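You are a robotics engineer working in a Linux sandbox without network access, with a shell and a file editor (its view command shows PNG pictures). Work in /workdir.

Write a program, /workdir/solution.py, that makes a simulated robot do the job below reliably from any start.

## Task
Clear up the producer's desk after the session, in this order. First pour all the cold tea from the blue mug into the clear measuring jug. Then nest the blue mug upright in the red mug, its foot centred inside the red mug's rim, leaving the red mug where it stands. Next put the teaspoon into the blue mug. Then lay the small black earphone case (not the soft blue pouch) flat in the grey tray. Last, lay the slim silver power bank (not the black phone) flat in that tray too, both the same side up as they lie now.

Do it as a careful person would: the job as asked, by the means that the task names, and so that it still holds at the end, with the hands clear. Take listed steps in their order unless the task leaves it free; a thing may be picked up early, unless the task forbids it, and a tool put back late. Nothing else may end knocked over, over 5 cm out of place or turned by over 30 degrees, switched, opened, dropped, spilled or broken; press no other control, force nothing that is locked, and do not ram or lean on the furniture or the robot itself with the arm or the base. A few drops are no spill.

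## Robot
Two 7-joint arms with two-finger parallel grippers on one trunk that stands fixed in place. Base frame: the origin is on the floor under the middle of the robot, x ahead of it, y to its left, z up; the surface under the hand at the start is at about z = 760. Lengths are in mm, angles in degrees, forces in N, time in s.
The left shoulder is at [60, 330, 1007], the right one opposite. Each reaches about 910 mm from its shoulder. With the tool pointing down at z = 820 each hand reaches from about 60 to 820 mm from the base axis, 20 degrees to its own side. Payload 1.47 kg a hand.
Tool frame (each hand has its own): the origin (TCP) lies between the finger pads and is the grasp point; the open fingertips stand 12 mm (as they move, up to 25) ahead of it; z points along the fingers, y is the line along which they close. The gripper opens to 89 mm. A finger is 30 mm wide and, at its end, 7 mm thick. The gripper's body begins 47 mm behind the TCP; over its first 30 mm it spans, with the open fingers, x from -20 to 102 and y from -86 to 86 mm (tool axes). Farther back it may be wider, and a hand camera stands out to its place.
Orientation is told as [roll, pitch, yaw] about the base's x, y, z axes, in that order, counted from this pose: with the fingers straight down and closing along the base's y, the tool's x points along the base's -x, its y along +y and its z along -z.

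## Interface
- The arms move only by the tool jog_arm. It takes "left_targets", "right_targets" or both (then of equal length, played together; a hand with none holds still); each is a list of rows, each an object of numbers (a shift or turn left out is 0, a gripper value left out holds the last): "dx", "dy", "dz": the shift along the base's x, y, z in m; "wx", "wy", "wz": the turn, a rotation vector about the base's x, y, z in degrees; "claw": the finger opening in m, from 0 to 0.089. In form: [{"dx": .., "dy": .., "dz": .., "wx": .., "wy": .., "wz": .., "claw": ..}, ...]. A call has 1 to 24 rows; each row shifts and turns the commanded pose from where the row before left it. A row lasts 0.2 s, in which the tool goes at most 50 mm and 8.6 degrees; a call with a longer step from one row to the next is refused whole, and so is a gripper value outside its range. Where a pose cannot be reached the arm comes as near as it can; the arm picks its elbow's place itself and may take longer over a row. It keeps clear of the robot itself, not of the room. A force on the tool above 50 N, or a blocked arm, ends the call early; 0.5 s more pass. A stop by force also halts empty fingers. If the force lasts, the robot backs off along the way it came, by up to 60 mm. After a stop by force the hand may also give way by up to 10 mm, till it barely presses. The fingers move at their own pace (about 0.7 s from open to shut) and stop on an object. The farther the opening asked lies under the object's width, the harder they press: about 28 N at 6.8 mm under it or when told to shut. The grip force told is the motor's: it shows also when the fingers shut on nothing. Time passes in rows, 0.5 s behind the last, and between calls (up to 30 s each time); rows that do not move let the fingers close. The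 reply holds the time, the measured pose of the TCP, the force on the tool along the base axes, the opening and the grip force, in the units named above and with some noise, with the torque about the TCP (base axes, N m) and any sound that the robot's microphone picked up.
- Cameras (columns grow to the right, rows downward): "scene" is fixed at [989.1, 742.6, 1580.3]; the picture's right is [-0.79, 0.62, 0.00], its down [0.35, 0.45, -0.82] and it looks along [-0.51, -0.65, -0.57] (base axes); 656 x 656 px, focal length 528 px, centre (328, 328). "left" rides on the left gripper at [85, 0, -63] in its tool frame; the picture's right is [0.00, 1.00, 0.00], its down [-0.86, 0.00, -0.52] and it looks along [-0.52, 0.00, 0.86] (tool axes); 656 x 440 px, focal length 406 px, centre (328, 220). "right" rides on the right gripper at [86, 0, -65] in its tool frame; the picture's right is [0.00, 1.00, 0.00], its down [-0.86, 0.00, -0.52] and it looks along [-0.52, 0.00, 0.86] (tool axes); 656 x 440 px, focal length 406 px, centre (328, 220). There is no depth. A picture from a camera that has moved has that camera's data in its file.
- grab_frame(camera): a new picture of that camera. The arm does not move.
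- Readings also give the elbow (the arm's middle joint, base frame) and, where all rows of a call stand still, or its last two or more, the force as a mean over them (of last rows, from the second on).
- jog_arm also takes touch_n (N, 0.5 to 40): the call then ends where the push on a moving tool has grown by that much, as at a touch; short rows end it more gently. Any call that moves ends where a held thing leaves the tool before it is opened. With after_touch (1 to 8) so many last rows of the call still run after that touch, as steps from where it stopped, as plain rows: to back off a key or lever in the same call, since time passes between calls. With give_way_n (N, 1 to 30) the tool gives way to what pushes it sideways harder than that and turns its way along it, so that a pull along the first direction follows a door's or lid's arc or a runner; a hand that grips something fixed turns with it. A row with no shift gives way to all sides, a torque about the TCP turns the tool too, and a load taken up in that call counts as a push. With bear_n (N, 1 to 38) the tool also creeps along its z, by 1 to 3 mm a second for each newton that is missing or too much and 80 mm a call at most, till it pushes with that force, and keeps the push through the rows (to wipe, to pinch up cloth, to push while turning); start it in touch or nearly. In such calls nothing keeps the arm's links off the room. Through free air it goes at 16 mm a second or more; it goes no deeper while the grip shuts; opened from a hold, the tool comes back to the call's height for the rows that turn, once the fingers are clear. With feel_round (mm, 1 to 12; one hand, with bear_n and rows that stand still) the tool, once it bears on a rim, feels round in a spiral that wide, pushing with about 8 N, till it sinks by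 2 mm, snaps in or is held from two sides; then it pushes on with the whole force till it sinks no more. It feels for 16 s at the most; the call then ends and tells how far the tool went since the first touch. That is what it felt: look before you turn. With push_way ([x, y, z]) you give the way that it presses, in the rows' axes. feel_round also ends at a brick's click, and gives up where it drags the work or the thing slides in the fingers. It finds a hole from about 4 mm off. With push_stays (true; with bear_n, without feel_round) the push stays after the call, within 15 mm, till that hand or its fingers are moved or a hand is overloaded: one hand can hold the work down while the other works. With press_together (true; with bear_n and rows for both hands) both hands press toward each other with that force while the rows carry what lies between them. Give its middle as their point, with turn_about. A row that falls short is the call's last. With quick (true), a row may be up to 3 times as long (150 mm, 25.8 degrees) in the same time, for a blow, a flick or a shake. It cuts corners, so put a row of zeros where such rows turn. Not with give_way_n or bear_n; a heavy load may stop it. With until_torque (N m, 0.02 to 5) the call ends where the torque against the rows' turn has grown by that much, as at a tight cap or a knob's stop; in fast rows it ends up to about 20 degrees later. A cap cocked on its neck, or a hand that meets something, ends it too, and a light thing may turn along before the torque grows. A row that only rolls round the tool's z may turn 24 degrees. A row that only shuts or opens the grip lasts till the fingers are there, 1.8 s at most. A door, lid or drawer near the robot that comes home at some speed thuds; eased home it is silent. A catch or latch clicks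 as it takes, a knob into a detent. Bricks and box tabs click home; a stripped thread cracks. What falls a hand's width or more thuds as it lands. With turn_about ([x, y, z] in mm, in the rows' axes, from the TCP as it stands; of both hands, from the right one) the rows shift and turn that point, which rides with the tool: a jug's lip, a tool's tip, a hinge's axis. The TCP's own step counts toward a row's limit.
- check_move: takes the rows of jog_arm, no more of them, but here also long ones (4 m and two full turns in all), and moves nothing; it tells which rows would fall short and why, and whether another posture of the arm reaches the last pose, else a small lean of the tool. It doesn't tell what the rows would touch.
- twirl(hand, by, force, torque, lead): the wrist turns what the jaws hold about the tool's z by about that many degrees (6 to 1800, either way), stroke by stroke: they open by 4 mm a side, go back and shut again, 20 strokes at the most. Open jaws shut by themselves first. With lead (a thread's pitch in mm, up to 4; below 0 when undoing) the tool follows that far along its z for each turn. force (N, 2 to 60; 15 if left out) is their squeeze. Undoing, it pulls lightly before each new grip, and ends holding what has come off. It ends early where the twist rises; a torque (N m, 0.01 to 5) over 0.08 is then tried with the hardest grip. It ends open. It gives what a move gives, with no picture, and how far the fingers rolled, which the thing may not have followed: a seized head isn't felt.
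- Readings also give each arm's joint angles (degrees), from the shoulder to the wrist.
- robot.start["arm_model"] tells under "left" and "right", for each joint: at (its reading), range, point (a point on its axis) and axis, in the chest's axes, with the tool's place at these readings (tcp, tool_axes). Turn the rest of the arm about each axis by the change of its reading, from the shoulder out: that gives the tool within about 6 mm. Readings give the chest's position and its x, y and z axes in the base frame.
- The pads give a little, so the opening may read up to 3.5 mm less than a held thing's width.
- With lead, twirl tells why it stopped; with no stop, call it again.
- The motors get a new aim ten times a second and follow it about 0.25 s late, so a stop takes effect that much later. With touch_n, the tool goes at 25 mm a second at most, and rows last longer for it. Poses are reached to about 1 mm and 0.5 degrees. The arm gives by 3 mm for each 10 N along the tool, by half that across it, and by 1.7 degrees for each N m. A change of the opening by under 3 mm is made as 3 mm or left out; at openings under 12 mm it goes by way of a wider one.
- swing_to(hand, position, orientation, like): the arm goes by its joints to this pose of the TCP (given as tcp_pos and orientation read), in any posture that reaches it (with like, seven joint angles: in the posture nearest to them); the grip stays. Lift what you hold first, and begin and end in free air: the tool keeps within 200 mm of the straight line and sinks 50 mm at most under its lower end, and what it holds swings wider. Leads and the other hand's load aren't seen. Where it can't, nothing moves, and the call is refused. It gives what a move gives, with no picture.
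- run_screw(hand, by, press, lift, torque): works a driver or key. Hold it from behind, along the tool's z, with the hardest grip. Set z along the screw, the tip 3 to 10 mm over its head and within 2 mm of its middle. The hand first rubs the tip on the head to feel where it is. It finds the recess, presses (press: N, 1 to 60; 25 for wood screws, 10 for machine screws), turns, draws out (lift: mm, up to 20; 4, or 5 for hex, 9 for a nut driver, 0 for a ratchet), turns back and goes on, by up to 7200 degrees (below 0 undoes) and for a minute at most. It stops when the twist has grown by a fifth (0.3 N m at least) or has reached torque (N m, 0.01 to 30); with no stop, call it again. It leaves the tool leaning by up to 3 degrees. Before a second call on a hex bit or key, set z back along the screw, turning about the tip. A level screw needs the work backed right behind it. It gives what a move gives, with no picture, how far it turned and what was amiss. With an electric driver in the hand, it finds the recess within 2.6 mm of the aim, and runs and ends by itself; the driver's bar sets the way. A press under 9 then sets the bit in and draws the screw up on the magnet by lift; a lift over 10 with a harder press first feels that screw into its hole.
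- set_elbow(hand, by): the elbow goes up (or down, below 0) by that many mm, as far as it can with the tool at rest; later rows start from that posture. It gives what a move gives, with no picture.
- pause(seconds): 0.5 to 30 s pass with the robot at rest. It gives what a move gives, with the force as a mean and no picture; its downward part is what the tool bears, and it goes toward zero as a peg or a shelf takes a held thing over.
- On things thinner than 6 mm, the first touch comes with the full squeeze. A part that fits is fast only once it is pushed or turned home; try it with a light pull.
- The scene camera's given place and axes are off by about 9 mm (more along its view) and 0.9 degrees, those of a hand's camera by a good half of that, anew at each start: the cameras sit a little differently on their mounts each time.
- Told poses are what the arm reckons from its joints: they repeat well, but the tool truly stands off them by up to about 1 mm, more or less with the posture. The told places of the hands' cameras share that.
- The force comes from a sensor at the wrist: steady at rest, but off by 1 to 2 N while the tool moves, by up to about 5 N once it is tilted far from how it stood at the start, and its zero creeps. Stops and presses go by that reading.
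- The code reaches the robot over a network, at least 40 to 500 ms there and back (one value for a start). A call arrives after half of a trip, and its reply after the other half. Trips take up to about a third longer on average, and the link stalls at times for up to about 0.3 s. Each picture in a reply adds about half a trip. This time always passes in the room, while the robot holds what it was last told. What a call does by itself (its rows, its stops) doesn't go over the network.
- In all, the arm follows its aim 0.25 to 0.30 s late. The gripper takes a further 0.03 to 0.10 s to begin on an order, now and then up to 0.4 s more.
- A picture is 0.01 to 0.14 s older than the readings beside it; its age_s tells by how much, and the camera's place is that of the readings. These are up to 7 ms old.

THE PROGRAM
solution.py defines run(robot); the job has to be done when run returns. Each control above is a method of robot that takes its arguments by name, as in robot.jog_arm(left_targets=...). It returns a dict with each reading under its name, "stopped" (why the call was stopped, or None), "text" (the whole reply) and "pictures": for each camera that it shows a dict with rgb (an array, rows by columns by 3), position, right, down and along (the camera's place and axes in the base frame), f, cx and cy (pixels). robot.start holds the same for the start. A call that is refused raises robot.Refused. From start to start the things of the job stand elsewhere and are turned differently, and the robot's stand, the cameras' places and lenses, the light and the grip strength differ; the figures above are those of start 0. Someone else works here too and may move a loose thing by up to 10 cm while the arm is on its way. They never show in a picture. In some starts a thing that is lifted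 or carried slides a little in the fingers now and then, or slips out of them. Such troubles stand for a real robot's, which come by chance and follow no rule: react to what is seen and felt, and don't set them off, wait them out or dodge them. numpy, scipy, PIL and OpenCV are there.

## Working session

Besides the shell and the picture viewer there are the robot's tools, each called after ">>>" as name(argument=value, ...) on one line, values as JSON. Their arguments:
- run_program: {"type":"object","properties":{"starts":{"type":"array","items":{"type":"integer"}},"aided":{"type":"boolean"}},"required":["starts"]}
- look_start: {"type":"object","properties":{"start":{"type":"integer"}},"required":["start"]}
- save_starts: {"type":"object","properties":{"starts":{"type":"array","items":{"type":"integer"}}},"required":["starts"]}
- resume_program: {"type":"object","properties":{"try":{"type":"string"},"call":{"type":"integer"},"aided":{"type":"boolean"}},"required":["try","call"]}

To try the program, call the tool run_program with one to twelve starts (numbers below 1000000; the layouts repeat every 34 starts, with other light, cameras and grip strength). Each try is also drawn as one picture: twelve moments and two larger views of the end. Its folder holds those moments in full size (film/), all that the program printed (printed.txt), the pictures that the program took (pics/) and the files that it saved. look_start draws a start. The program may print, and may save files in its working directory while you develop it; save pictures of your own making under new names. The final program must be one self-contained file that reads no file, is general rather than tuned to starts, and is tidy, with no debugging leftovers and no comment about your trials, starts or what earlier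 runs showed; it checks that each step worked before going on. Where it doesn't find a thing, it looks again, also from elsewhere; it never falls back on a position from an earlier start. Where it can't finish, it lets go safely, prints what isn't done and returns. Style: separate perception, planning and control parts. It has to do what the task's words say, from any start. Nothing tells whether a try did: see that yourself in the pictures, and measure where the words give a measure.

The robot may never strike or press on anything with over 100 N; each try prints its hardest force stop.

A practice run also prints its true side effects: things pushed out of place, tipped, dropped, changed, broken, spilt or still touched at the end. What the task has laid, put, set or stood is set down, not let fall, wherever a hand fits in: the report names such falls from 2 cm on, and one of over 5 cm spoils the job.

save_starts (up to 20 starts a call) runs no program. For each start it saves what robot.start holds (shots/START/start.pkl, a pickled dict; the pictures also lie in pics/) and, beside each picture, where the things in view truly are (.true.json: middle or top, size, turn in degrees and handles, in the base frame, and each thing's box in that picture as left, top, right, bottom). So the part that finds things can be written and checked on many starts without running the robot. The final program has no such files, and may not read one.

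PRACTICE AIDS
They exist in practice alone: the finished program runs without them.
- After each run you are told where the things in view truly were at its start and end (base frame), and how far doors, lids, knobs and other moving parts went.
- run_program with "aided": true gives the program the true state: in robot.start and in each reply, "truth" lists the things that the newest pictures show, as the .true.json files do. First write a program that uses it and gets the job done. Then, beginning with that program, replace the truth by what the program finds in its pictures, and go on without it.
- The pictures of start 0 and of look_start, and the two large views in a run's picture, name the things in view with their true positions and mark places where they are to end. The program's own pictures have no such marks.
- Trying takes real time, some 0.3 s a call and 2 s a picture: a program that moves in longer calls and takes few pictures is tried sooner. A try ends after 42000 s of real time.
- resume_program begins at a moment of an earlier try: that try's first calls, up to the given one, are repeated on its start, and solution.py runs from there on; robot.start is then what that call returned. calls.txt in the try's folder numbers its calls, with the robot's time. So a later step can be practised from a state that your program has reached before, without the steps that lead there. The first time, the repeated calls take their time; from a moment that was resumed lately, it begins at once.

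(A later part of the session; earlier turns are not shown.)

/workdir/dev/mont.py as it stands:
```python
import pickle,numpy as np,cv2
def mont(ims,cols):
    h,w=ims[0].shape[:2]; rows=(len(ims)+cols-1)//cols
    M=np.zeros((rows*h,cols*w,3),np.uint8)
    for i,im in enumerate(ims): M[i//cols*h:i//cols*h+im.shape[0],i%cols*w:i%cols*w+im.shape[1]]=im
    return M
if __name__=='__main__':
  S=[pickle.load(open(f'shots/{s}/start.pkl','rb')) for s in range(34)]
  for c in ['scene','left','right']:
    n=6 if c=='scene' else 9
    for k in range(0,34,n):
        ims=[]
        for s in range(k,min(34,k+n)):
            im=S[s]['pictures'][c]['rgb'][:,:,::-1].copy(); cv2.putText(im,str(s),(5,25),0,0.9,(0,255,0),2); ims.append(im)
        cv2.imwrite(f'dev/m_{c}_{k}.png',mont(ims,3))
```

View /workdir/dev/m_scene_0.png

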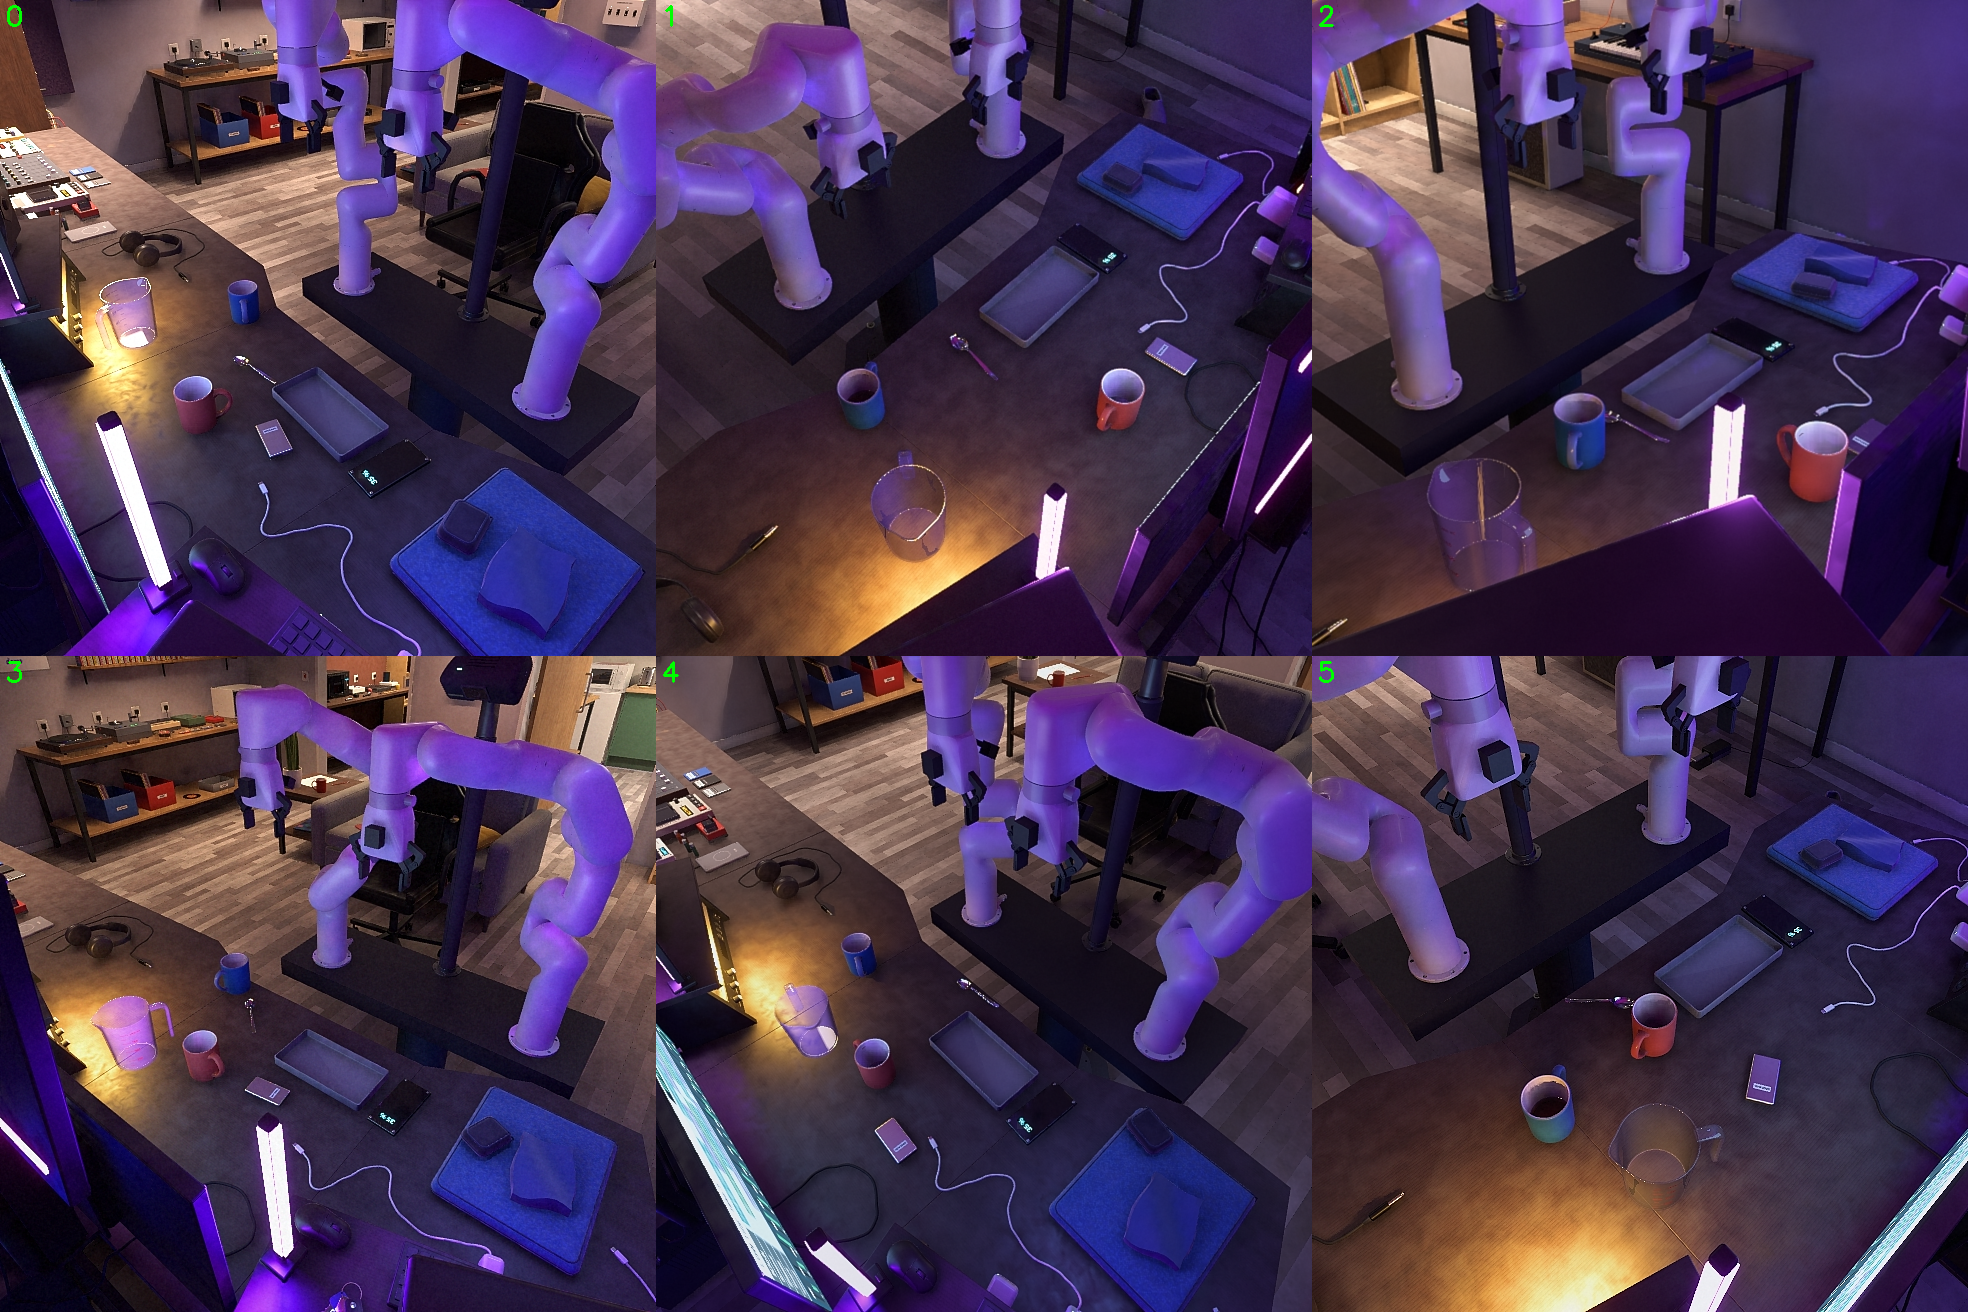

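View /workdir/dev/m_right_0.png

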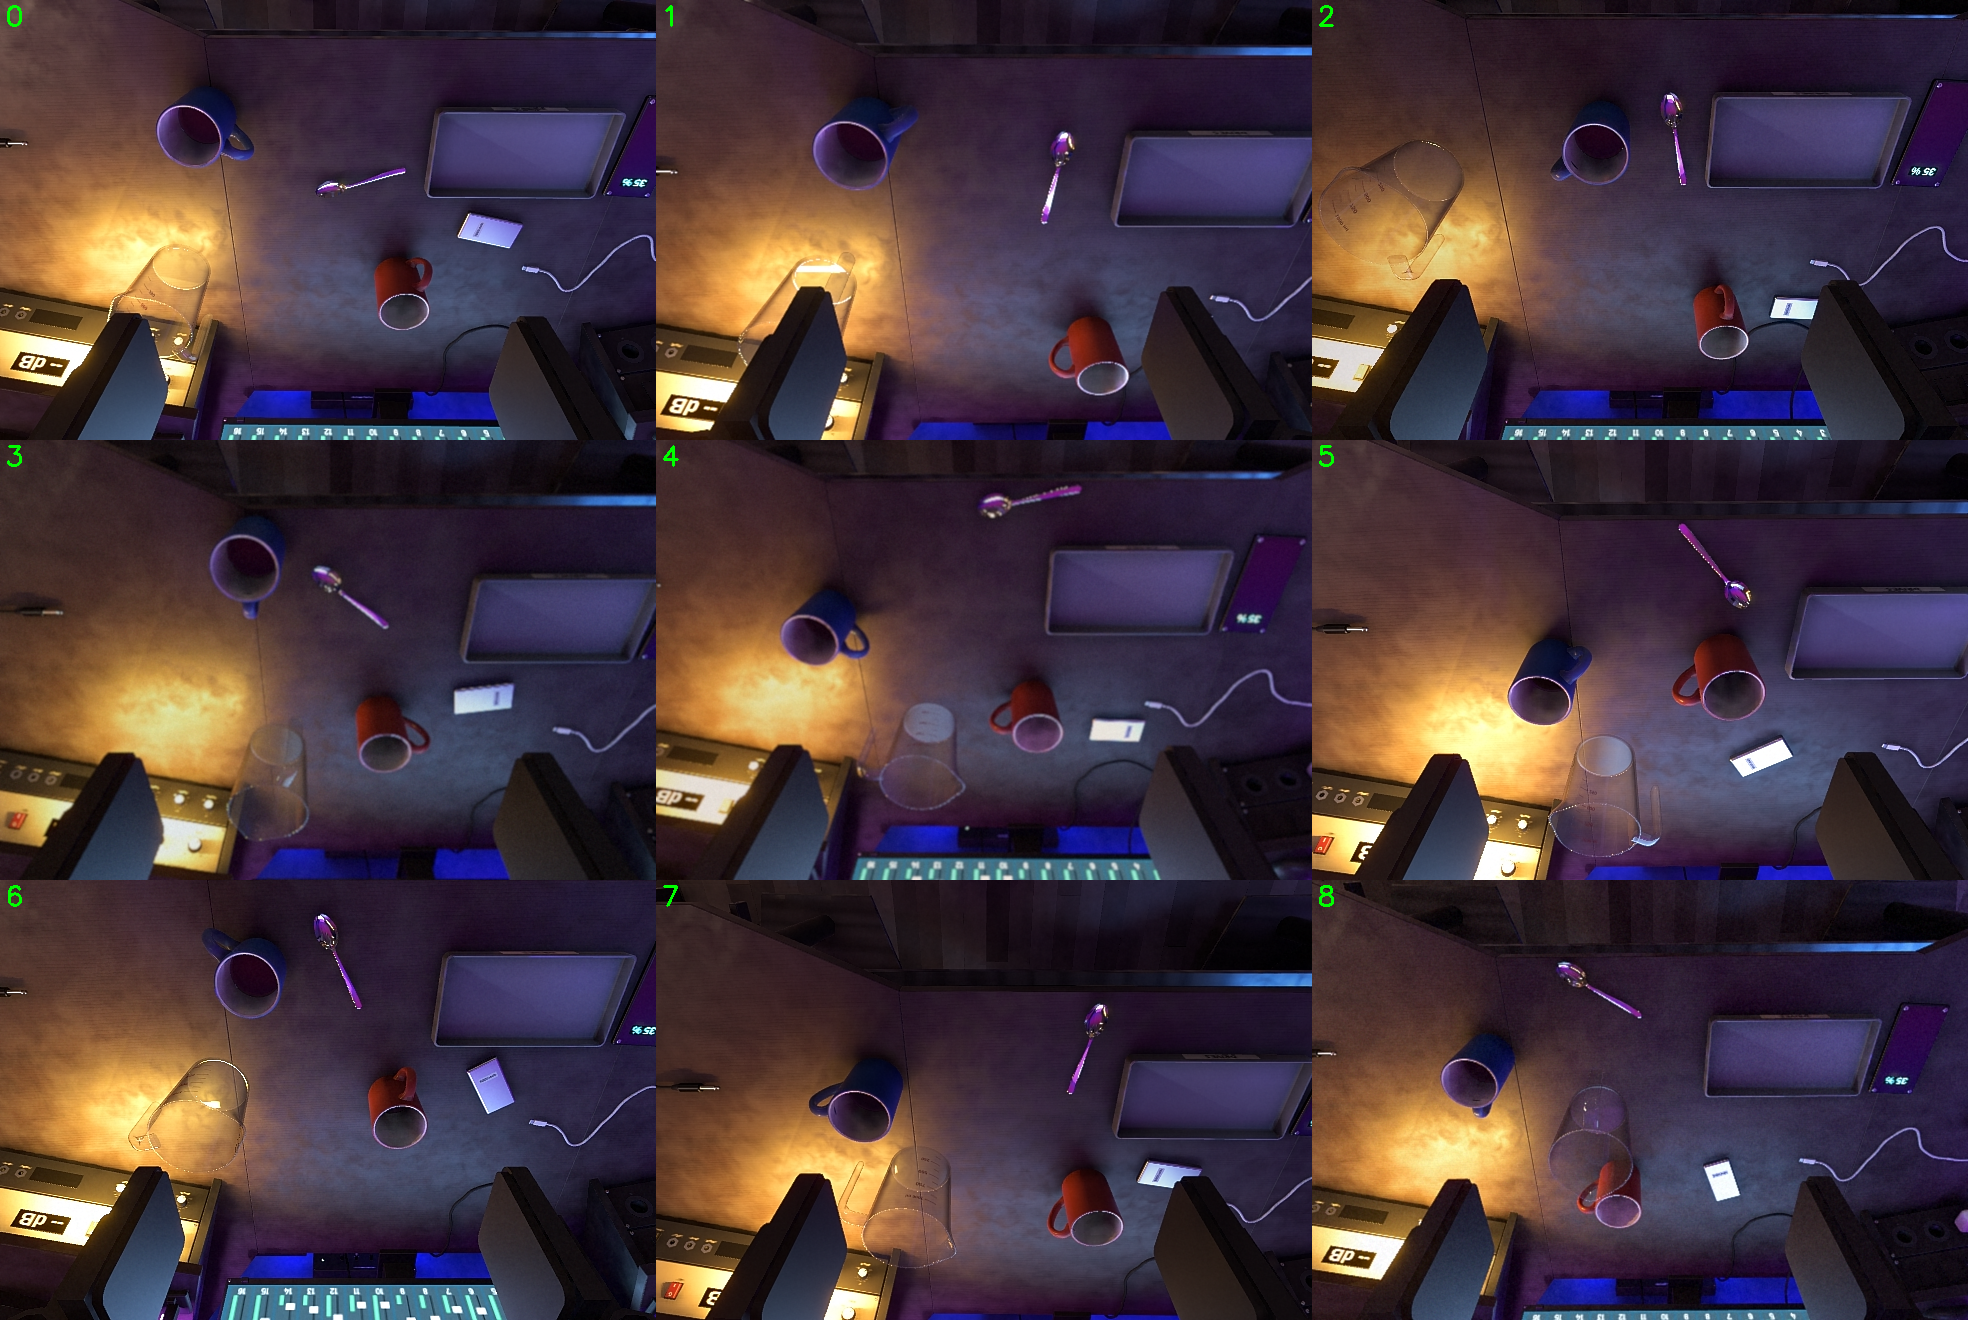

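View /workdir/dev/m_left_0.png

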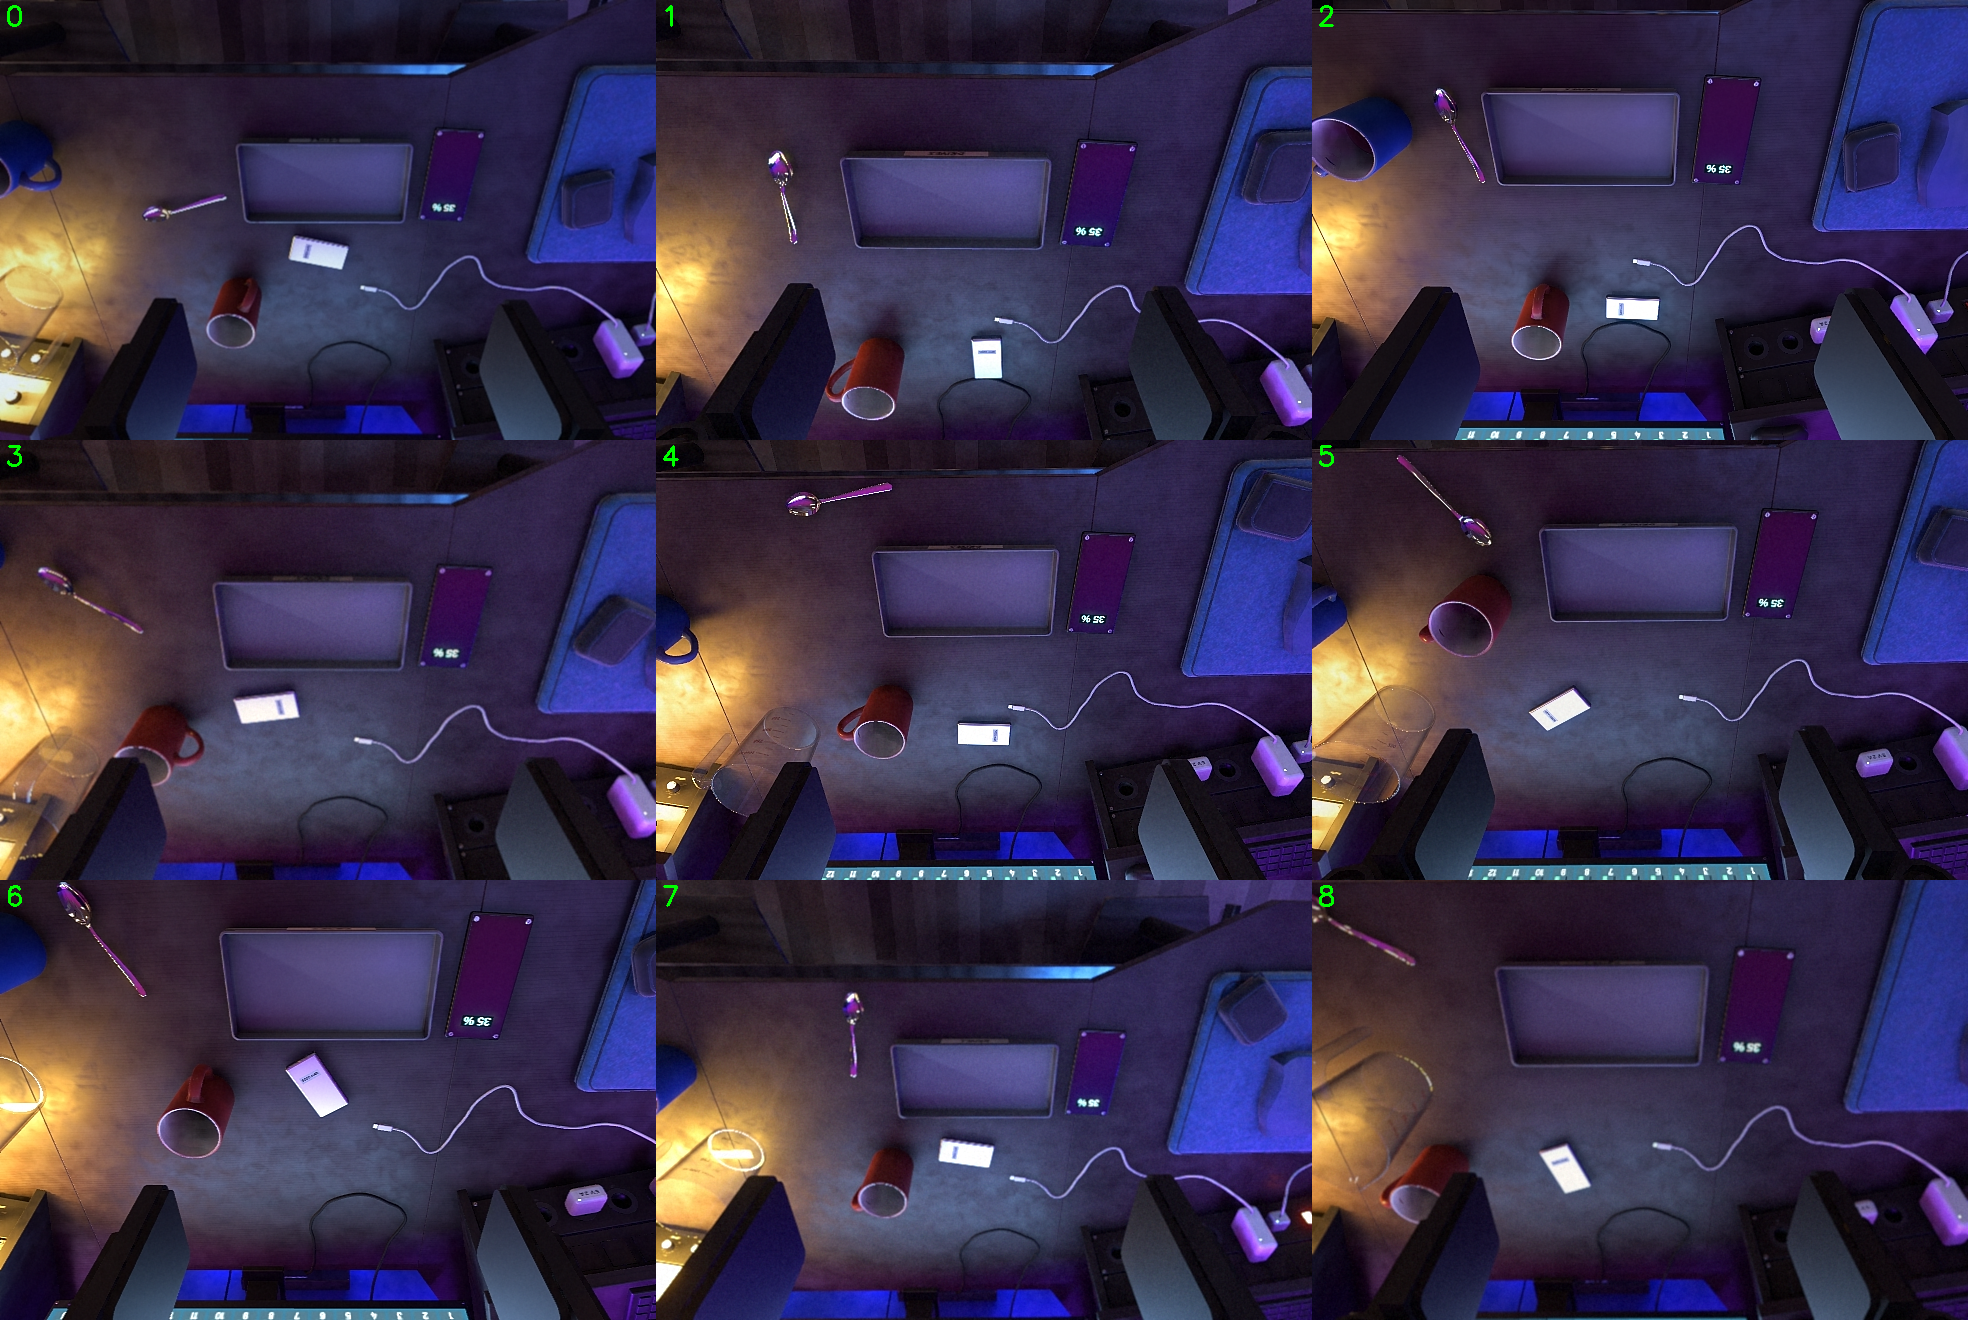

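```bash
cd /workdir; cat > dev/base.py <<'E'
import numpy as np, pickle, cv2
from scipy.spatial.transform import Rotation as Rot
R0=np.diag([-1.,1,-1])
def ori(r,h): return Rot.from_euler('xyz',r[h+'_orientation'],degrees=True).as_matrix()@R0
def pose(yaw=0,tilt=0,roll=0):
    return Rot.from_euler('z',yaw,degrees=True).as_matrix()@Rot.from_euler('y',tilt,degrees=True).as_matrix()@Rot.from_euler('x',roll,degrees=True).as_matrix()@R0
class B:
    def __init__(s,robot):
        s.r=robot; s.last=robot.start; s.log=[]
    def p(s,h): return np.array(s.last[h+'_tcp_pos'],float)
    def R(s,h): return ori(s.last,h)
    def go(s,h,p,R=None,claw=None,v=45,w=8,verbose=True,**kw):
        p0,Ra=s.p(h),s.R(h)
        if R is None: R=Ra
        d=np.array(p,float)-p0; rv=Rot.from_matrix(R@Ra.T).as_rotvec(degrees=True)
        n=int(max(1,np.ceil(np.linalg.norm(d)/v),np.ceil(np.linalg.norm(rv)/w)))
        row=dict(zip(['dx','dy','dz','wx','wy','wz'],map(float,list(d/n/1000)+list(rv/n))))
        if claw is not None: row['claw']=claw/1000
        while n>0:
            k=min(n,24); n-=k
            s.last=s.r.jog_arm(**{h+'_targets':[row]*k},**kw)
            if s.last['stopped']: break
        if verbose: print(h,'go',np.round(p,1),'->',s.last[h+'_tcp_pos'],s.last[h+'_orientation'],'J',s.last[h+'_joint angles'],'F',s.last[h+'_contact_force'],'gap',s.last[h+'_finger_gap'],s.last[h+'_finger_force'],'t',s.last['time_s'],s.last['stopped'],list(s.last.get('pictures',{})))
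        return s.last
    def claw(s,h,w):
        s.last=s.r.jog_arm(**{h+'_targets':[{'claw':w/1000}]})
        print('claw',w,s.last[h+'_finger_gap'],s.last[h+'_finger_force'],s.last[h+'_contact_force'],s.last['time_s'])
    def snap(s,c,tag=''):
        r=s.r.grab_frame(camera=c)
        s.log.append(dict(tag=tag,cam=c,pic=r['pictures'][c],rd={k:v for k,v in s.last.items() if k not in('pictures',)},truth=r.get('truth')))
        return r
    def save(s,n='log.pkl'): pickle.dump(s.log,open(n,'wb'))
    def lookat(s,h,target,dist,R):
        cam=np.array([85,0,-63.]); al=np.array([-.517,0,.856])
        return np.array(target,float)-R@(cam+al*dist)
E
cat dev/base.py > solution.py; cat >> solution.py <<'E'
def run(robot):
    b=B(robot)
    print(robot.start['truth'])
    r=b.go('right',[400,-330,1100],pose(0))
    print(r['text']); print(r.keys())
    r=b.snap('right','first'); print(r['text']); print(r.keys())
    r=robot.check_move(right_targets=[{'wz':90},{'wz':90},{'wz':90},{'wz':80}]); print(r)
    r=robot.check_move(right_targets=[{'wz':-90},{'wz':-90},{'wz':-90},{'wz':-80}]); print(r)
    for name,t,dist,yaw,tilt in [('blue',[427,-357,830],200,0,25),('jug',[700,-445,860],330,0,20),('red',[710,-73,830],200,0,25),('red',[710,-73,810],260,0,-20),('spoon',[528,-143,767],200,0,25),('spoon',[528,-143,767],220,0,-10),('bank',[613,70,767],250,0,25)]:
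        R=pose(yaw,tilt); p=b.lookat('right',t,dist,R)
        if name=='bank': b.go('left',[350,420,1150],pose(0))
        b.go('right',[b.p('right')[0],b.p('right')[1],1020]); b.go('right',[p[0],p[1],1020],R); b.go('right',p,R); b.snap('right',name)
    R=pose(0,25); p=b.lookat('left',[491,459,820],230,R); b.go('left',p,R); b.snap('left','case')
    R=pose(0,0); p=b.lookat('left',[491,459,820],260,R); b.go('left',p,R); b.snap('left','case')
    b.save()
E
```

```text
(no output)
```

>>> run_program(starts=[0], aided=true)

```text
start 0: the program ran to its end; ended at 44 s after 37 calls; force stops 0; side effects: none; picture: runs/003_start0/film.png
truly, at the start (base frame, mm): mug middle [436.0, -341.0, 807.0], turned 61.0 degrees; measuring jug middle [712.0, -439.0, 832.0], turned 27.0 degrees; mug middle [694.0, -63.0, 807.0], turned 149.0 degrees; teaspoon middle [528.0, -143.0, 767.0], turned -75.0 degrees; earphone case middle [491.0, 459.0, 809.0], turned -74.0 degrees; drive tray top [480.0, 80.0, 763.0], turned -90.0 degrees; slim power bank middle [613.0, 70.0, 766.0], turned 167.0 degrees
truly, at the end (base frame, mm): mug middle [436.0, -341.0, 807.0], turned 61.0 degrees; measuring jug middle [712.0, -439.0, 832.0], turned 27.0 degrees; mug middle [694.0, -63.0, 807.0], turned 149.0 degrees; teaspoon middle [528.0, -143.0, 767.0], turned -75.0 degrees; earphone case middle [491.0, 459.0, 809.0], turned -74.0 degrees; drive tray top [480.0, 80.0, 763.0], turned -90.0 degrees; slim power bank middle [613.0, 70.0, 766.0], turned 167.0 degrees; soft pouch middle [487.0, 576.0, 809.0]; padded laptop sleeve middle [465.0, 547.0, 777.0], turned -89.0 degrees; drive tray middle [480.0, 80.0, 772.0], turned -90.0 degrees; mobile phone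 middle [475.0, 269.0, 764.0], turned -93.0 degrees; laptop lead plug middle [694.0, 159.0, 763.0], turned -100.0 degrees; laptop lead middle [687.0, 365.0, 772.0]; laptop charger middle [760.0, 575.0, 845.0], turned -75.0 degrees; phone lead plug middle [529.0, 732.0, 763.0], turned -115.0 degrees; small phone charger middle [756.0, 634.0, 818.0], turned -75.0 degrees
truly, parts that move: microphone preamp gain knob turns from 0 (shut) to 270 (open) degrees: -0 at the start, -0 to -0 on the way, -0 at the end; headphone amplifier singer level knob turns from 0 (shut) to 270 (open) degrees: -0 at the start, -0 to -0 on the way, -0 at the end; headphone amplifier drums level knob turns from 0 (shut) to 270 (open) degrees: -0 at the start, -0 to -0 on the way, -0 at the end; headphone amplifier guest level knob turns from 0 (shut) to 270 (open) degrees: -0 at the start, -0 to -0 on the way, -0 at the end; keyboard tray slides from 0 (shut) to 170 (open) mm: 0 at the start, 0 to 0 on the way, 0 at the end
-61.1, -114.5, 22.0, -55.1, 129.0, -174.3] F [0.0, 0.4, 0.1] gap 88.8 0.1 t 15.0 None []
right go [ 609.  -73. 1020.] -> [610.0, -72.9, 1020.2] [-0.1, -19.6, -0.3] J [146.1, -46.4, -90.7, 94.4, -63.7, 76.7, -118.4] F [0.0, -0.4, 0.3] gap 88.8 0.0 t 17.4 None []
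right go [609. -73. 943.] -> [608.2, -72.2, 943.2] [0.0, -20.3, 0.4] J [145.3, -49.9, -95.9, 102.8, -70.3, 68.3, -113.3] F [-0.5, 0.5, -0.3] gap 88.8 0.1 t 18.5 None []
right go [ 608.2  -72.2 1020. ] -> [608.2, -72.3, 1020.8] [0.1, -20.3, 0.4] J [145.2, -45.9, -90.4, 95.5, -63.7, 75.5, -118.6] F [0.0, 0.1, 0.1] gap 88.8 0.1 t 19.9 None []
right go [ 557.1 -143.  1020. ] -> [557.3, -142.8, 1020.0] [0.1, 24.9, 0.0] J [163.9, -57.1, -100.1, 54.3, -39.8, 120.0, -135.0] F [-0.6, 0.4, 0.3] gap 88.8 0.0 t 21.8 None []
right go [ 557.1 -143.   872.8] -> [556.7, -143.0, 872.7] [-0.3, 25.2, -0.1] J [154.7, -66.6, -101.9, 75.6, -46.0, 102.6, -132.1] F [-0.8, 0.4, 0.0] gap 88.8 0.0 t 23.4 None []
right go [ 556.7 -143.  1020. ] -> [557.1, -143.2, 1019.6] [-0.2, 25.1, -0.1] J [164.1, -58.1, -98.5, 53.8, -41.3, 121.0, -134.4] F [0.0, 0.3, -0.2] gap 88.8 0.1 t 25.1 None []
right go [ 477.9 -143.  1020. ] -> [479.0, -143.7, 1019.9] [0.1, -9.9, 0.0] J [115.9, -47.3, -66.7, 117.9, -51.3, 81.8, -117.6] F [-0.5, 0.6, 0.0] gap 88.8 0.0 t 27.6 None []
right go [ 477.9 -143.   885.4] -> [478.0, -142.8, 885.2] [0.0, -9.8, 0.1] J [119.8, -50.1, -83.2, 130.2, -64.1, 66.1, -110.5] F [-0.1, 0.5, -0.2] gap 88.8 0.1 t 28.9 None []
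left go [ 350  420 1150] -> [350.5, 419.7, 1150.3] [0.0, 0.0, 0.0] J [47.1, -44.7, -35.7, 113.3, -25.0, 104.1, -166.4] F [-0.4, -0.2, -0.1] gap 88.8 0.1 t 32.3 None []
right go [ 477.5 -143.1 1020. ] -> [477.6, -142.8, 1020.0] [0.1, -9.9, 0.0] J [116.0, -47.5, -66.5, 118.1, -51.4, 81.9, -117.3] F [0.5, 0.7, -0.3] gap 88.8 0.1 t 33.8 None []
right go [ 636.7   70.  1020. ] -> [581.6, -0.9, 1018.7] [-0.3, 13.0, 0.2] J [29.5, 52.6, 0.2, 28.3, 6.4, 110.5, -149.0] F [0.0, 0.6, 0.0] gap 88.8 0.1 t 38.0 None []
right go [636.7  70.  922.6] -> [581.7, 0.5, 1017.3] [0.1, 13.4, 0.3] J [29.1, 54.6, 1.3, 25.0, 6.0, 112.0, -148.6] F [0.2, 0.1, -0.1] gap 88.8 0.0 t 38.9 None []
left go [516.8 459.  955.7] -> [515.9, 459.5, 955.4] [-0.2, 24.9, 0.0] J [115.5, -48.5, -101.6, 85.8, -40.9, 108.1, -164.7] F [-0.3, -0.8, -0.1] gap 88.8 0.0 t 41.9 None []
left go [441.6 459.  979.6] -> [441.5, 459.3, 979.4] [0.0, 0.2, -0.2] J [67.9, -50.3, -66.2, 125.0, -45.1, 83.7, -161.2] F [-0.3, -0.7, -0.2] gap 88.8 0.1 t 43.8 None []
```

```bash
cd /workdir; ls runs/003_start0 runs/003_start0/pics; cut -c1-900 runs/003_start0/printed.txt | sed -n 2,60p; cat runs/003_start0/calls.txt | head -8
```

```text
runs/003_start0:
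calls.txt
film
film.png
log.pkl
pics
printed.txt
solution.py

runs/003_start0/pics:
000_left.json
000_left.png
000_right.json
000_right.png
000_scene.json
000_scene.png
002_right.json
002_right.png
009_right.json
009_right.png
013_right.json
013_right.png
018_right.json
018_right.png
023_right.json
023_right.png
028_right.json
028_right.png
033_right.json
033_right.png
039_right.json
039_right.png
041_left.json
041_left.png
044_left.json
044_left.png
right go [ 400 -330 1100] -> [400.2, -330.1, 1099.2] [0.0, 0.0, 0.1] J [63.3, -41.0, -41.7, 118.8, -26.0, 93.8, -152.6] F [0.2, 0.3, -0.3] gap 88.8 0.0 t 1.7 None []
time_s: 1.7
left_tcp_pos: [307.2, 90.4, 1251.9]
left_orientation: [0.0, 0.0, 0.0]
left_contact_force: [0.1, -0.1, 0.1]
left_torque: [0.01, 0.02, 0.01]
left_finger_gap: 88.8
left_finger_force: 0.1
left_joint angles: [39.0, -14.8, 3.8, 83.8, 1.0, 110.9, -137.0]
left_elbow: [38.9, 343.0, 1304.1]
right_tcp_pos: [400.2, -330.1, 1099.2]
right_orientation: [0.0, 0.0, 0.1]
right_contact_force: [0.2, 0.3, -0.3]
right_torque: [-0.06, 0.02, -0.01]
right_finger_gap: 88.8
right_finger_force: 0.0
right_joint angles: [63.3, -41.0, -41.7, 118.8, -26.0, 93.8, -152.6]
right_elbow: [17.9, -491.1, 1254.1]
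right joints allow a turn about the tool's z of: [360.0, -70.0]
chest position: [0.0, 0.1, 1007.1]
chest axes: [[1.0, 0.0, 0.0], [0.0, 1.0, 0.0], [0.0, 0.0, 1.0]]
dict_keys(['stopped', 'text', 'time_s', 'left_tcp_pos', 'left_orientation', 'left_contact_force', 'left_torque', 'left_finger_gap', 'left_finger_force', 'left_joint angles', 'left_elbow', 'right_tcp_pos', 'right_orientation', 'right_contact_force', 'right_torque', 'right_finger_gap', 'right_finger_force', 'right_joint angles', 'right_elbow', "right joints allow a turn about the tool's z of", 'chest position', 'chest axes', 'truth', 'pictures'])
taken
dict_keys(['stopped', 'text', 'taken', 'truth', 'pictures'])
{'stopped': None, 'text': "right hand would fall short: row 1, 2, 3 (row 1: the arm would meet the robot's body; short by 0.0 mm and 13.0 degrees; another posture of the arm reaches the last pose)", 'right hand would fall short': "row 1, 2, 3 (row 1: the arm would meet the robot's body; short by 0.0 mm and 13.0 degrees; another posture of the arm reaches the last pose)", 'truth': [{'name': 'mug', 'centre': [436.0, -341.0, 807.0], 'size': [116.0, 78.0, 95.0], 'yaw': 61.0, 'tilt': 0, 'foot_top_z': [760.0, 855.0], 'handles': [[461.0, -294.0, 815.0]]}, {'name': 'measuring jug', 'centre': [712.0, -439.0, 832.0], 'size': [173.0, 120.0, 145.0], 'yaw': 27.0, 'tilt': 0, 'foot_top_z': [760.0, 905.0], 'handles': [[784.0, -403.0, 840.0]]}, {'name': 'mug', 'centre': [694.0, -63.0, 807.0], 'size': [116.0, 78.0, 95.0], 'yaw': 149.0, 'tilt': 0, 'foot_top_z': [760.0, 855.0], 'handles': [[648.0, -35.0, 81
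{'stopped': None, 'text': 'every row is in reach', 'every row is in reach': '', 'truth': [{'name': 'mug', 'centre': [436.0, -341.0, 807.0], 'size': [116.0, 78.0, 95.0], 'yaw': 61.0, 'tilt': 0, 'foot_top_z': [760.0, 855.0], 'handles': [[461.0, -294.0, 815.0]]}, {'name': 'measuring jug', 'centre': [712.0, -439.0, 832.0], 'size': [173.0, 120.0, 145.0], 'yaw': 27.0, 'tilt': 0, 'foot_top_z': [760.0, 905.0], 'handles': [[784.0, -403.0, 840.0]]}, {'name': 'mug', 'centre': [694.0, -63.0, 807.0], 'size': [116.0, 78.0, 95.0], 'yaw': 149.0, 'tilt': 0, 'foot_top_z': [760.0, 855.0], 'handles': [[648.0, -35.0, 815.0]]}, {'name': 'teaspoon', 'centre': [528.0, -143.0, 767.0], 'size': [140.0, 29.0, 14.0], 'yaw': -75.0, 'tilt': 0, 'foot_top_z': [760.0, 774.0], 'handles': [[523.0, -124.0, 767.0]]}, {'name': 'earphone case', 'centre': [491.0, 459.0, 809.0], 'size': [66.0, 85.0, 30.0], 'yaw': -74.0, 'tilt': 
right go [ 400.2 -330.1 1020. ] -> [400.2, -329.6, 1020.7] [-0.1, -0.1, 0.0] J [61.3, -43.2, -45.7, 131.9, -29.7, 82.4, -151.2] F [0.0, 0.7, 0.2] gap 88.8 0.1 t 3.4 None []
right go [ 456.1 -357.  1020. ] -> [456.0, -356.7, 1020.7] [0.2, 25.2, 0.0] J [107.6, -25.7, -96.3, 98.6, -18.9, 103.8, -164.1] F [0.2, 0.4, -0.6] gap 88.8 0.1 t 4.9 None []
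right go [ 456.1 -357.   935.8] -> [456.2, -358.0, 935.0] [0.0, 25.0, -0.1] J [108.0, -33.5, -98.0, 109.0, -26.3, 93.2, -159.0] F [0.4, 0.2, -0.3] gap 88.8 0.1 t 6.2 None []
right go [ 456.2 -358.  1020. ] -> [455.7, -357.3, 1020.4] [0.0, 24.7, 0.0] J [106.0, -30.4, -91.6, 98.8, -22.6, 104.9, -160.4] F [0.4, 0.5, 0.3] gap 88.8 0.0 t 7.5 None []
right go [ 694.6 -445.  1020. ] -> [623.5, -419.3, 1019.1] [-0.2, 21.3, -0.2] J [160.3, -61.3, -111.4, 23.2, -58.1, 129.7, -176.1] F [0.2, 0.3, -0.2] gap 88.8 0.0 t 9.7 None []
right go [ 694.6 -445.  1095.5] -> [623.5, -419.4, 1019.2] [-0.2, 21.3, -0.2] J [160.3, -61.3, -111.4, 23.2, -58.1, 129.7, -176.2] F [0.1, 0.3, 0.1] gap 88.8 0.0 t 10.7 None []
right go [ 623.5 -419.4 1020. ] -> [623.6, -419.5, 1020.2] [-0.2, 21.2, -0.2] J [160.3, -61.1, -111.5, 23.3, -58.0, 129.7, -176.2] F [0.3, 0.1, 0.2] gap 88.8 0.0 t 11.8 None []
right go [ 739.1  -73.  1020. ] -> [625.8, -409.9, 1019.5] [-0.2, 21.0, -0.1] J [161.4, -61.1, -112.5, 23.0, -57.0, 129.3, -175.6] F [0.2, 0.5, 0.2] gap 88.8 0.1 t 12.7 None []
right go [739.1 -73.  935.8] -> [630.0, -390.7, 1014.9] [-0.2, 21.0, -0.1] J [164.0, -61.8, -113.4, 21.5, -56.4, 129.1, -174.3] F [0.3, 0.1, -0.7] gap 88.8 0.1 t 13.6 None []
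right go [ 630.  -390.7 1020. ] -> [629.5, -391.2, 1019.3] [-0.3, 20.8, -0.1] J [163.8, -61.1, -114.5, 22.0, -55.1, 129.0, -174.3] F [0.0, 0.4, 0.1] gap 88.8 0.1 t 15.0 None []
right go [ 609.  -73. 1020.] -> [610.0, -72.9, 1020.2] [-0.1, -19.6, -0.3] J [146.1, -46.4, -90.7, 94.4, -63.7, 76.7, -118.4] F [0.0, -0.4, 0.3] gap 88.8 0.0 t 17.4 None []
right go [609. -73. 943.] -> [608.2, -72.2, 943.2] [0.0, -20.3, 0.4] J [145.3, -49.9, -95.9, 102.8, -70.3, 68.3, -113.3] F [-0.5, 0.5, -0.3] gap 88.8 0.1 t 18.5 None []
right go [ 608.2  -72.2 1020. ] -> [608.2, -72.3, 1020.8] [0.1, -20.3, 0.4] J [145.2, -45.9, -90.4, 95.5, -63.7, 75.5, -118.6] F [0.0, 0.1, 0.1] gap 88.8 0.1 t 19.9 None []
right go [ 557.1 -143.  1020. ] -> [557.3, -142.8, 1020.0] [0.1, 24.9, 0.0] J [163.9, -57.1, -100.1, 54.3, -39.8, 120.0, -135.0] F [-0.6, 0.4, 0.3] gap 88.8 0.0 t 21.8 None []
right go [ 557.1 -143.   872.8] -> [556.7, -143.0, 872.7] [-0.3, 25.2, -0.1] J [154.7, -66.6, -101.9, 75.6, -46.0, 102.6, -132.1] F [-0.8, 0.4, 0.0] gap 88.8 0.0 t 23.4 None []
right go [ 556.7 -143.  1020. ] -> [557.1, -143.2, 1019.6] [-0.2, 25.1, -0.1] J [164.1, -58.1, -98.5, 53.8, -41.3, 121.0, -134.4] F [0.0, 0.3, -0.2] gap 88.8 0.1 t 25.1 None []
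right go [ 477.9 -143.  1020. ] -> [479.0, -143.7, 1019.9] [0.1, -9.9, 0.0] J [115.9, -47.3, -66.7, 117.9, -51.3, 81.8, -117.6] F [-0.5, 0.6, 0.0] gap 88.8 0.0 t 27.6 None []
right go [ 477.9 -143.   885.4] -> [478.0, -142.8, 885.2] [0.0, -9.8, 0.1] J [119.8, -50.1, -83.2, 130.2, -64.1, 66.1, -110.5] F [-0.1, 0.5, -0.2] gap 88.8 0.1 t 28.9 None []
left go [ 350  420 1150] -> [350.5, 419.7, 1150.3] [0.0, 0.0, 0.0] J [47.1, -44.7, -35.7, 113.3, -25.0, 104.1, -166.4] F [-0.4, -0.2, -0.1] gap 88.8 0.1 t 32.3 None []
right go [ 477.5 -143.1 1020. ] -> [477.6, -142.8, 1020.0] [0.1, -9.9, 0.0] J [116.0, -47.5, -66.5, 118.1, -51.4, 81.9, -117.3] F [0.5, 0.7, -0.3] gap 88.8 0.1 t 33.8 None []
right go [ 636.7   70.  1020. ] -> [581.6, -0.9, 1018.7] [-0.3, 13.0, 0.2] J [29.5, 52.6, 0.2, 28.3, 6.4, 110.5, -149.0] F [0.0, 0.6, 0.0] gap 88.8 0.1 t 38.0 None []
right go [636.7  70.  922.6] -> [581.7, 0.5, 1017.3] [0.1, 13.4, 0.3] J [29.1, 54.6, 1.3, 25.0, 6.0, 112.0, -148.6] F [0.2, 0.1, -0.1] gap 88.8 0.0 t 38.9 None []
left go [516.8 459.  955.7] -> [515.9, 459.5, 955.4] [-0.2, 24.9, 0.0] J [115.5, -48.5, -101.6, 85.8, -40.9, 108.1, -164.7] F [-0.3, -0.8, -0.1] gap 88.8 0.0 t 41.9 None []
left go [441.6 459.  979.6] -> [441.5, 459.3, 979.4] [0.0, 0.2, -0.2] J [67.9, -50.3, -66.2, 125.0, -45.1, 83.7, -161.2] F [-0.3, -0.7, -0.2] gap 88.8 0.1 t 43.8 None []
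1 1.7 s jog_arm
2 1.9 s grab_frame
3 2.1 s check_move
4 2.3 s check_move
5 3.4 s jog_arm
6 4.9 s jog_arm
7 6.2 s jog_arm
8 6.3 s grab_frame
```

```bash
cd /workdir; cat > dev/show.py <<'E'
import pickle,sys,numpy as np,cv2
sys.path.insert(0,'/workdir/dev')
from mont import mont
def show(log,idx,cols=3,gamma=1.0,out='dev/v.png',scale=1):
    ims=[]
    for i in idx:
        e=log[i]; im=e['pic']['rgb'][:,:,::-1].copy()
        if gamma!=1: im=(255*(im/255.)**gamma).astype(np.uint8)
        if im.shape[0]!=440: 
            im=cv2.resize(im,(440,440),interpolation=cv2.INTER_AREA); im=np.pad(im,((0,0),(0,216),(0,0)))
        cv2.putText(im,f"{i} {e['tag']}",(5,20),0,0.6,(0,255,0),1)
        if scale!=1: im=cv2.resize(im,None,fx=scale,fy=scale,interpolation=cv2.INTER_AREA if scale<1 else cv2.INTER_CUBIC)
        ims.append(im)
    cv2.imwrite(out,mont(ims,cols))
if __name__=='__main__':
    log=pickle.load(open(sys.argv[1]+'/log.pkl','rb'))
    idx=eval(sys.argv[2]) if len(sys.argv)>2 else range(len(log))
    show(log,list(idx),int(sys.argv[3]) if len(sys.argv)>3 else 3,float(sys.argv[4]) if len(sys.argv)>4 else 1,scale=float(sys.argv[5]) if len(sys.argv)>5 else 1)
E
python3 dev/show.py runs/003_start0 "[0,1,2,4,5,6,7,8,9]" 3 0.7
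cat > dev/layouts.py <<'E'
import json,numpy as np
def parse(things):
    o={}; mugs=[]
    for t in things:
        n=t['name']; c=np.array(t.get('centre',t.get('top')),float); y=np.radians(t.get('yaw',0)); u=np.array([np.cos(y),np.sin(y)])
        if n=='mug':
            m=np.r_[c[:2]-19*u,y]
            if not any(np.allclose(m,k) for k in mugs): mugs.append(m)
        elif n=='measuring jug': o['jug']=np.r_[c[:2]-14*u,y]
        elif n=='teaspoon': o['spoon']=np.r_[c[:2],y]
        elif n=='earphone case': o['case']=np.r_[c[:2],y]
        elif n=='slim power bank': o['bank']=np.r_[c[:2],y]
        elif n=='drive tray': o['tray']=np.r_[c[:2],y]
    o['blue'],o['red']=mugs[:2]
    return o
def layout(s):
    th=[]
    for c in ['scene','right','left']: th+=json.load(open(f'/workdir/shots/{s%34}/pics/000_{c}.true.json'))['things']
    return parse(th)
if __name__=='__main__':
  for s in range(34):
    o=layout(s); d=lambda k,h:np.linalg.norm(o[k][:2]-[60,330*h])
    az=lambda k,h:np.degrees(np.arctan2(*(o[k][:2]-[60,330*h])[::-1]))
    w=lambda a:(a+180)%360-180
    w2=lambda a:(a+90)%180-90
    print(s,'blue %.0f h%.0f'%(d('blue',-1),w(np.degrees(o['blue'][2])-az('blue',-1))),'jug %.0f'%d('jug',-1),'red R%.0f L%.0f'%(d('red',-1),d('red',1)),'spoon R%.0f L%.0f'%(d('spoon',-1),d('spoon',1)),'bank R%.0f(%.0f) L%.0f(%.0f)'%(d('bank',-1),w2(np.degrees(o['bank'][2])+90-az('bank',-1)),d('bank',1),w2(np.degrees(o['bank'][2])+90-az('bank',1))),'case L%.0f'%d('case',1),'b-j %.0f b-r %.0f j-r %.0f'%tuple(np.linalg.norm(o[a][:2]-o[b][:2]) for a,b in[('blue','jug'),('blue','red'),('jug','red')]))
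E
python3 dev/layouts.py
```

```text
0 blue 368 h65 jug 650 red R699 L765 spoon R504 L665 bank R683(41) L611(-78) case L450 b-j 287 b-r 402 j-r 373
1 blue 377 h140 jug 647 red R737 L854 spoon R435 L702 bank R804(-24) L776(25) case L356 b-j 270 b-r 484 j-r 445
2 blue 356 h-61 jug 475 red R711 L804 spoon R399 L639 bank R778(58) L741(-70) case L383 b-j 265 b-r 370 j-r 508
3 blue 334 h15 jug 679 red R603 L842 spoon R391 L751 bank R611(75) L704(-45) case L413 b-j 355 b-r 334 j-r 187
4 blue 410 h66 jug 636 red R635 L690 spoon R347 L476 bank R772(53) L679(-73) case L284 b-j 261 b-r 363 j-r 196
5 blue 470 h132 jug 656 red R498 L656 spoon R369 L588 bank R709(-81) L757(-28) case L394 b-j 200 b-r 242 j-r 263
6 blue 329 h-142 jug 515 red R580 L680 spoon R354 L606 bank R644(-6) L577(59) case L350 b-j 204 b-r 284 j-r 282
7 blue 455 h-81 jug 617 red R698 L761 spoon R461 L590 bank R734(48) L675(-77) case L370 b-j 173 b-r 379 j-r 278
8 blue 446 h15 jug 521 red R668 L908 spoon R319 L710 bank R717(1) L799(52) case L306 b-j 195 b-r 318 j-r 149
9 blue 506 h-108 jug 690 red R674 L898 spoon R392 L753 bank R724(-39) L684(17) case L346 b-j 312 b-r 174 j-r 243
10 blue 406 h-31 jug 620 red R601 L751 spoon R290 L660 bank R657(-33) L688(26) case L272 b-j 268 b-r 391 j-r 230
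11 blue 362 h110 jug 623 red R580 L679 spoon R374 L491 bank R812(59) L728(-70) case L356 b-j 262 b-r 354 j-r 338
12 blue 369 h120 jug 677 red R612 L704 spoon R376 L563 bank R739(25) L691(80) case L405 b-j 328 b-r 294 j-r 369
13 blue 399 h159 jug 743 red R610 L851 spoon R398 L699 bank R704(-7) L782(45) case L321 b-j 358 b-r 246 j-r 328
14 blue 332 h-168 jug 640 red R735 L648 spoon R399 L521 bank R701(86) L782(-41) case L311 b-j 311 b-r 587 j-r 538
15 blue 408 h77 jug 653 red R406 L755 spoon R608 L715 bank R725(-4) L822(46) case L317 b-j 303 b-r 179 j-r 252
16 blue 393 h-97 jug 540 red R712 L716 spoon R283 L599 bank R644(-45) L568(20) case L249 b-j 153 b-r 396 j-r 372
17 blue 456 h61 jug 658 red R762 L778 spoon R506 L580 bank R843(49) L731(-82) case L424 b-j 254 b-r 329 j-r 358
18 blue 402 h-97 jug 727 red R843 L770 spoon R420 L633 bank R744(54) L849(-78) case L524 b-j 329 b-r 526 j-r 476
19 blue 465 h-75 jug 636 red R619 L898 spoon R485 L727 bank R792(50) L801(-81) case L317 b-j 173 b-r 192 j-r 164
20 blue 518 h109 jug 691 red R620 L862 spoon R355 L771 bank R738(47) L865(-85) case L379 b-j 174 b-r 165 j-r 143
21 blue 346 h-125 jug 631 red R591 L893 spoon R387 L740 bank R613(18) L706(78) case L253 b-j 297 b-r 260 j-r 220
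22 blue 385 h122 jug 580 red R678 L770 spoon R468 L793 bank R638(-33) L643(29) case L298 b-j 227 b-r 464 j-r 311
23 blue 396 h88 jug 543 red R590 L720 spoon R297 L738 bank R599(-83) L603(-16) case L447 b-j 151 b-r 269 j-r 183
24 blue 396 h-83 jug 690 red R722 L828 spoon R381 L598 bank R659(-30) L680(29) case L312 b-j 322 b-r 331 j-r 248
25 blue 537 h-117 jug 683 red R751 L815 spoon R477 L566 bank R787(-55) L763(-5) case L424 b-j 151 b-r 302 j-r 205
26 blue 430 h-115 jug 396 red R534 L705 spoon R362 L488 bank R724(24) L689(79) case L328 b-j 194 b-r 117 j-r 214
27 blue 386 h-75 jug 560 red R634 L777 spoon R364 L600 bank R678(1) L609(63) case L349 b-j 175 b-r 302 j-r 242
28 blue 384 h-118 jug 548 red R583 L661 spoon R388 L691 bank R735(23) L709(77) case L453 b-j 191 b-r 353 j-r 233
29 blue 412 h-150 jug 632 red R569 L674 spoon R324 L557 bank R681(-61) L750(-6) case L274 b-j 240 b-r 326 j-r 464
30 blue 346 h-45 jug 563 red R567 L659 spoon R390 L449 bank R773(-39) L713(14) case L300 b-j 230 b-r 289 j-r 334
31 blue 437 h104 jug 646 red R696 L799 spoon R340 L706 bank R588(47) L682(-71) case L315 b-j 212 b-r 311 j-r 175
32 blue 301 h-1 jug 592 red R691 L725 spoon R478 L770 bank R630(-29) L568(38) case L314 b-j 308 b-r 437 j-r 434
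33 blue 468 h147 jug 644 red R726 L908 spoon R413 L678 bank R765(-14) L779(36) case L473 b-j 177 b-r 351 j-r 267
```

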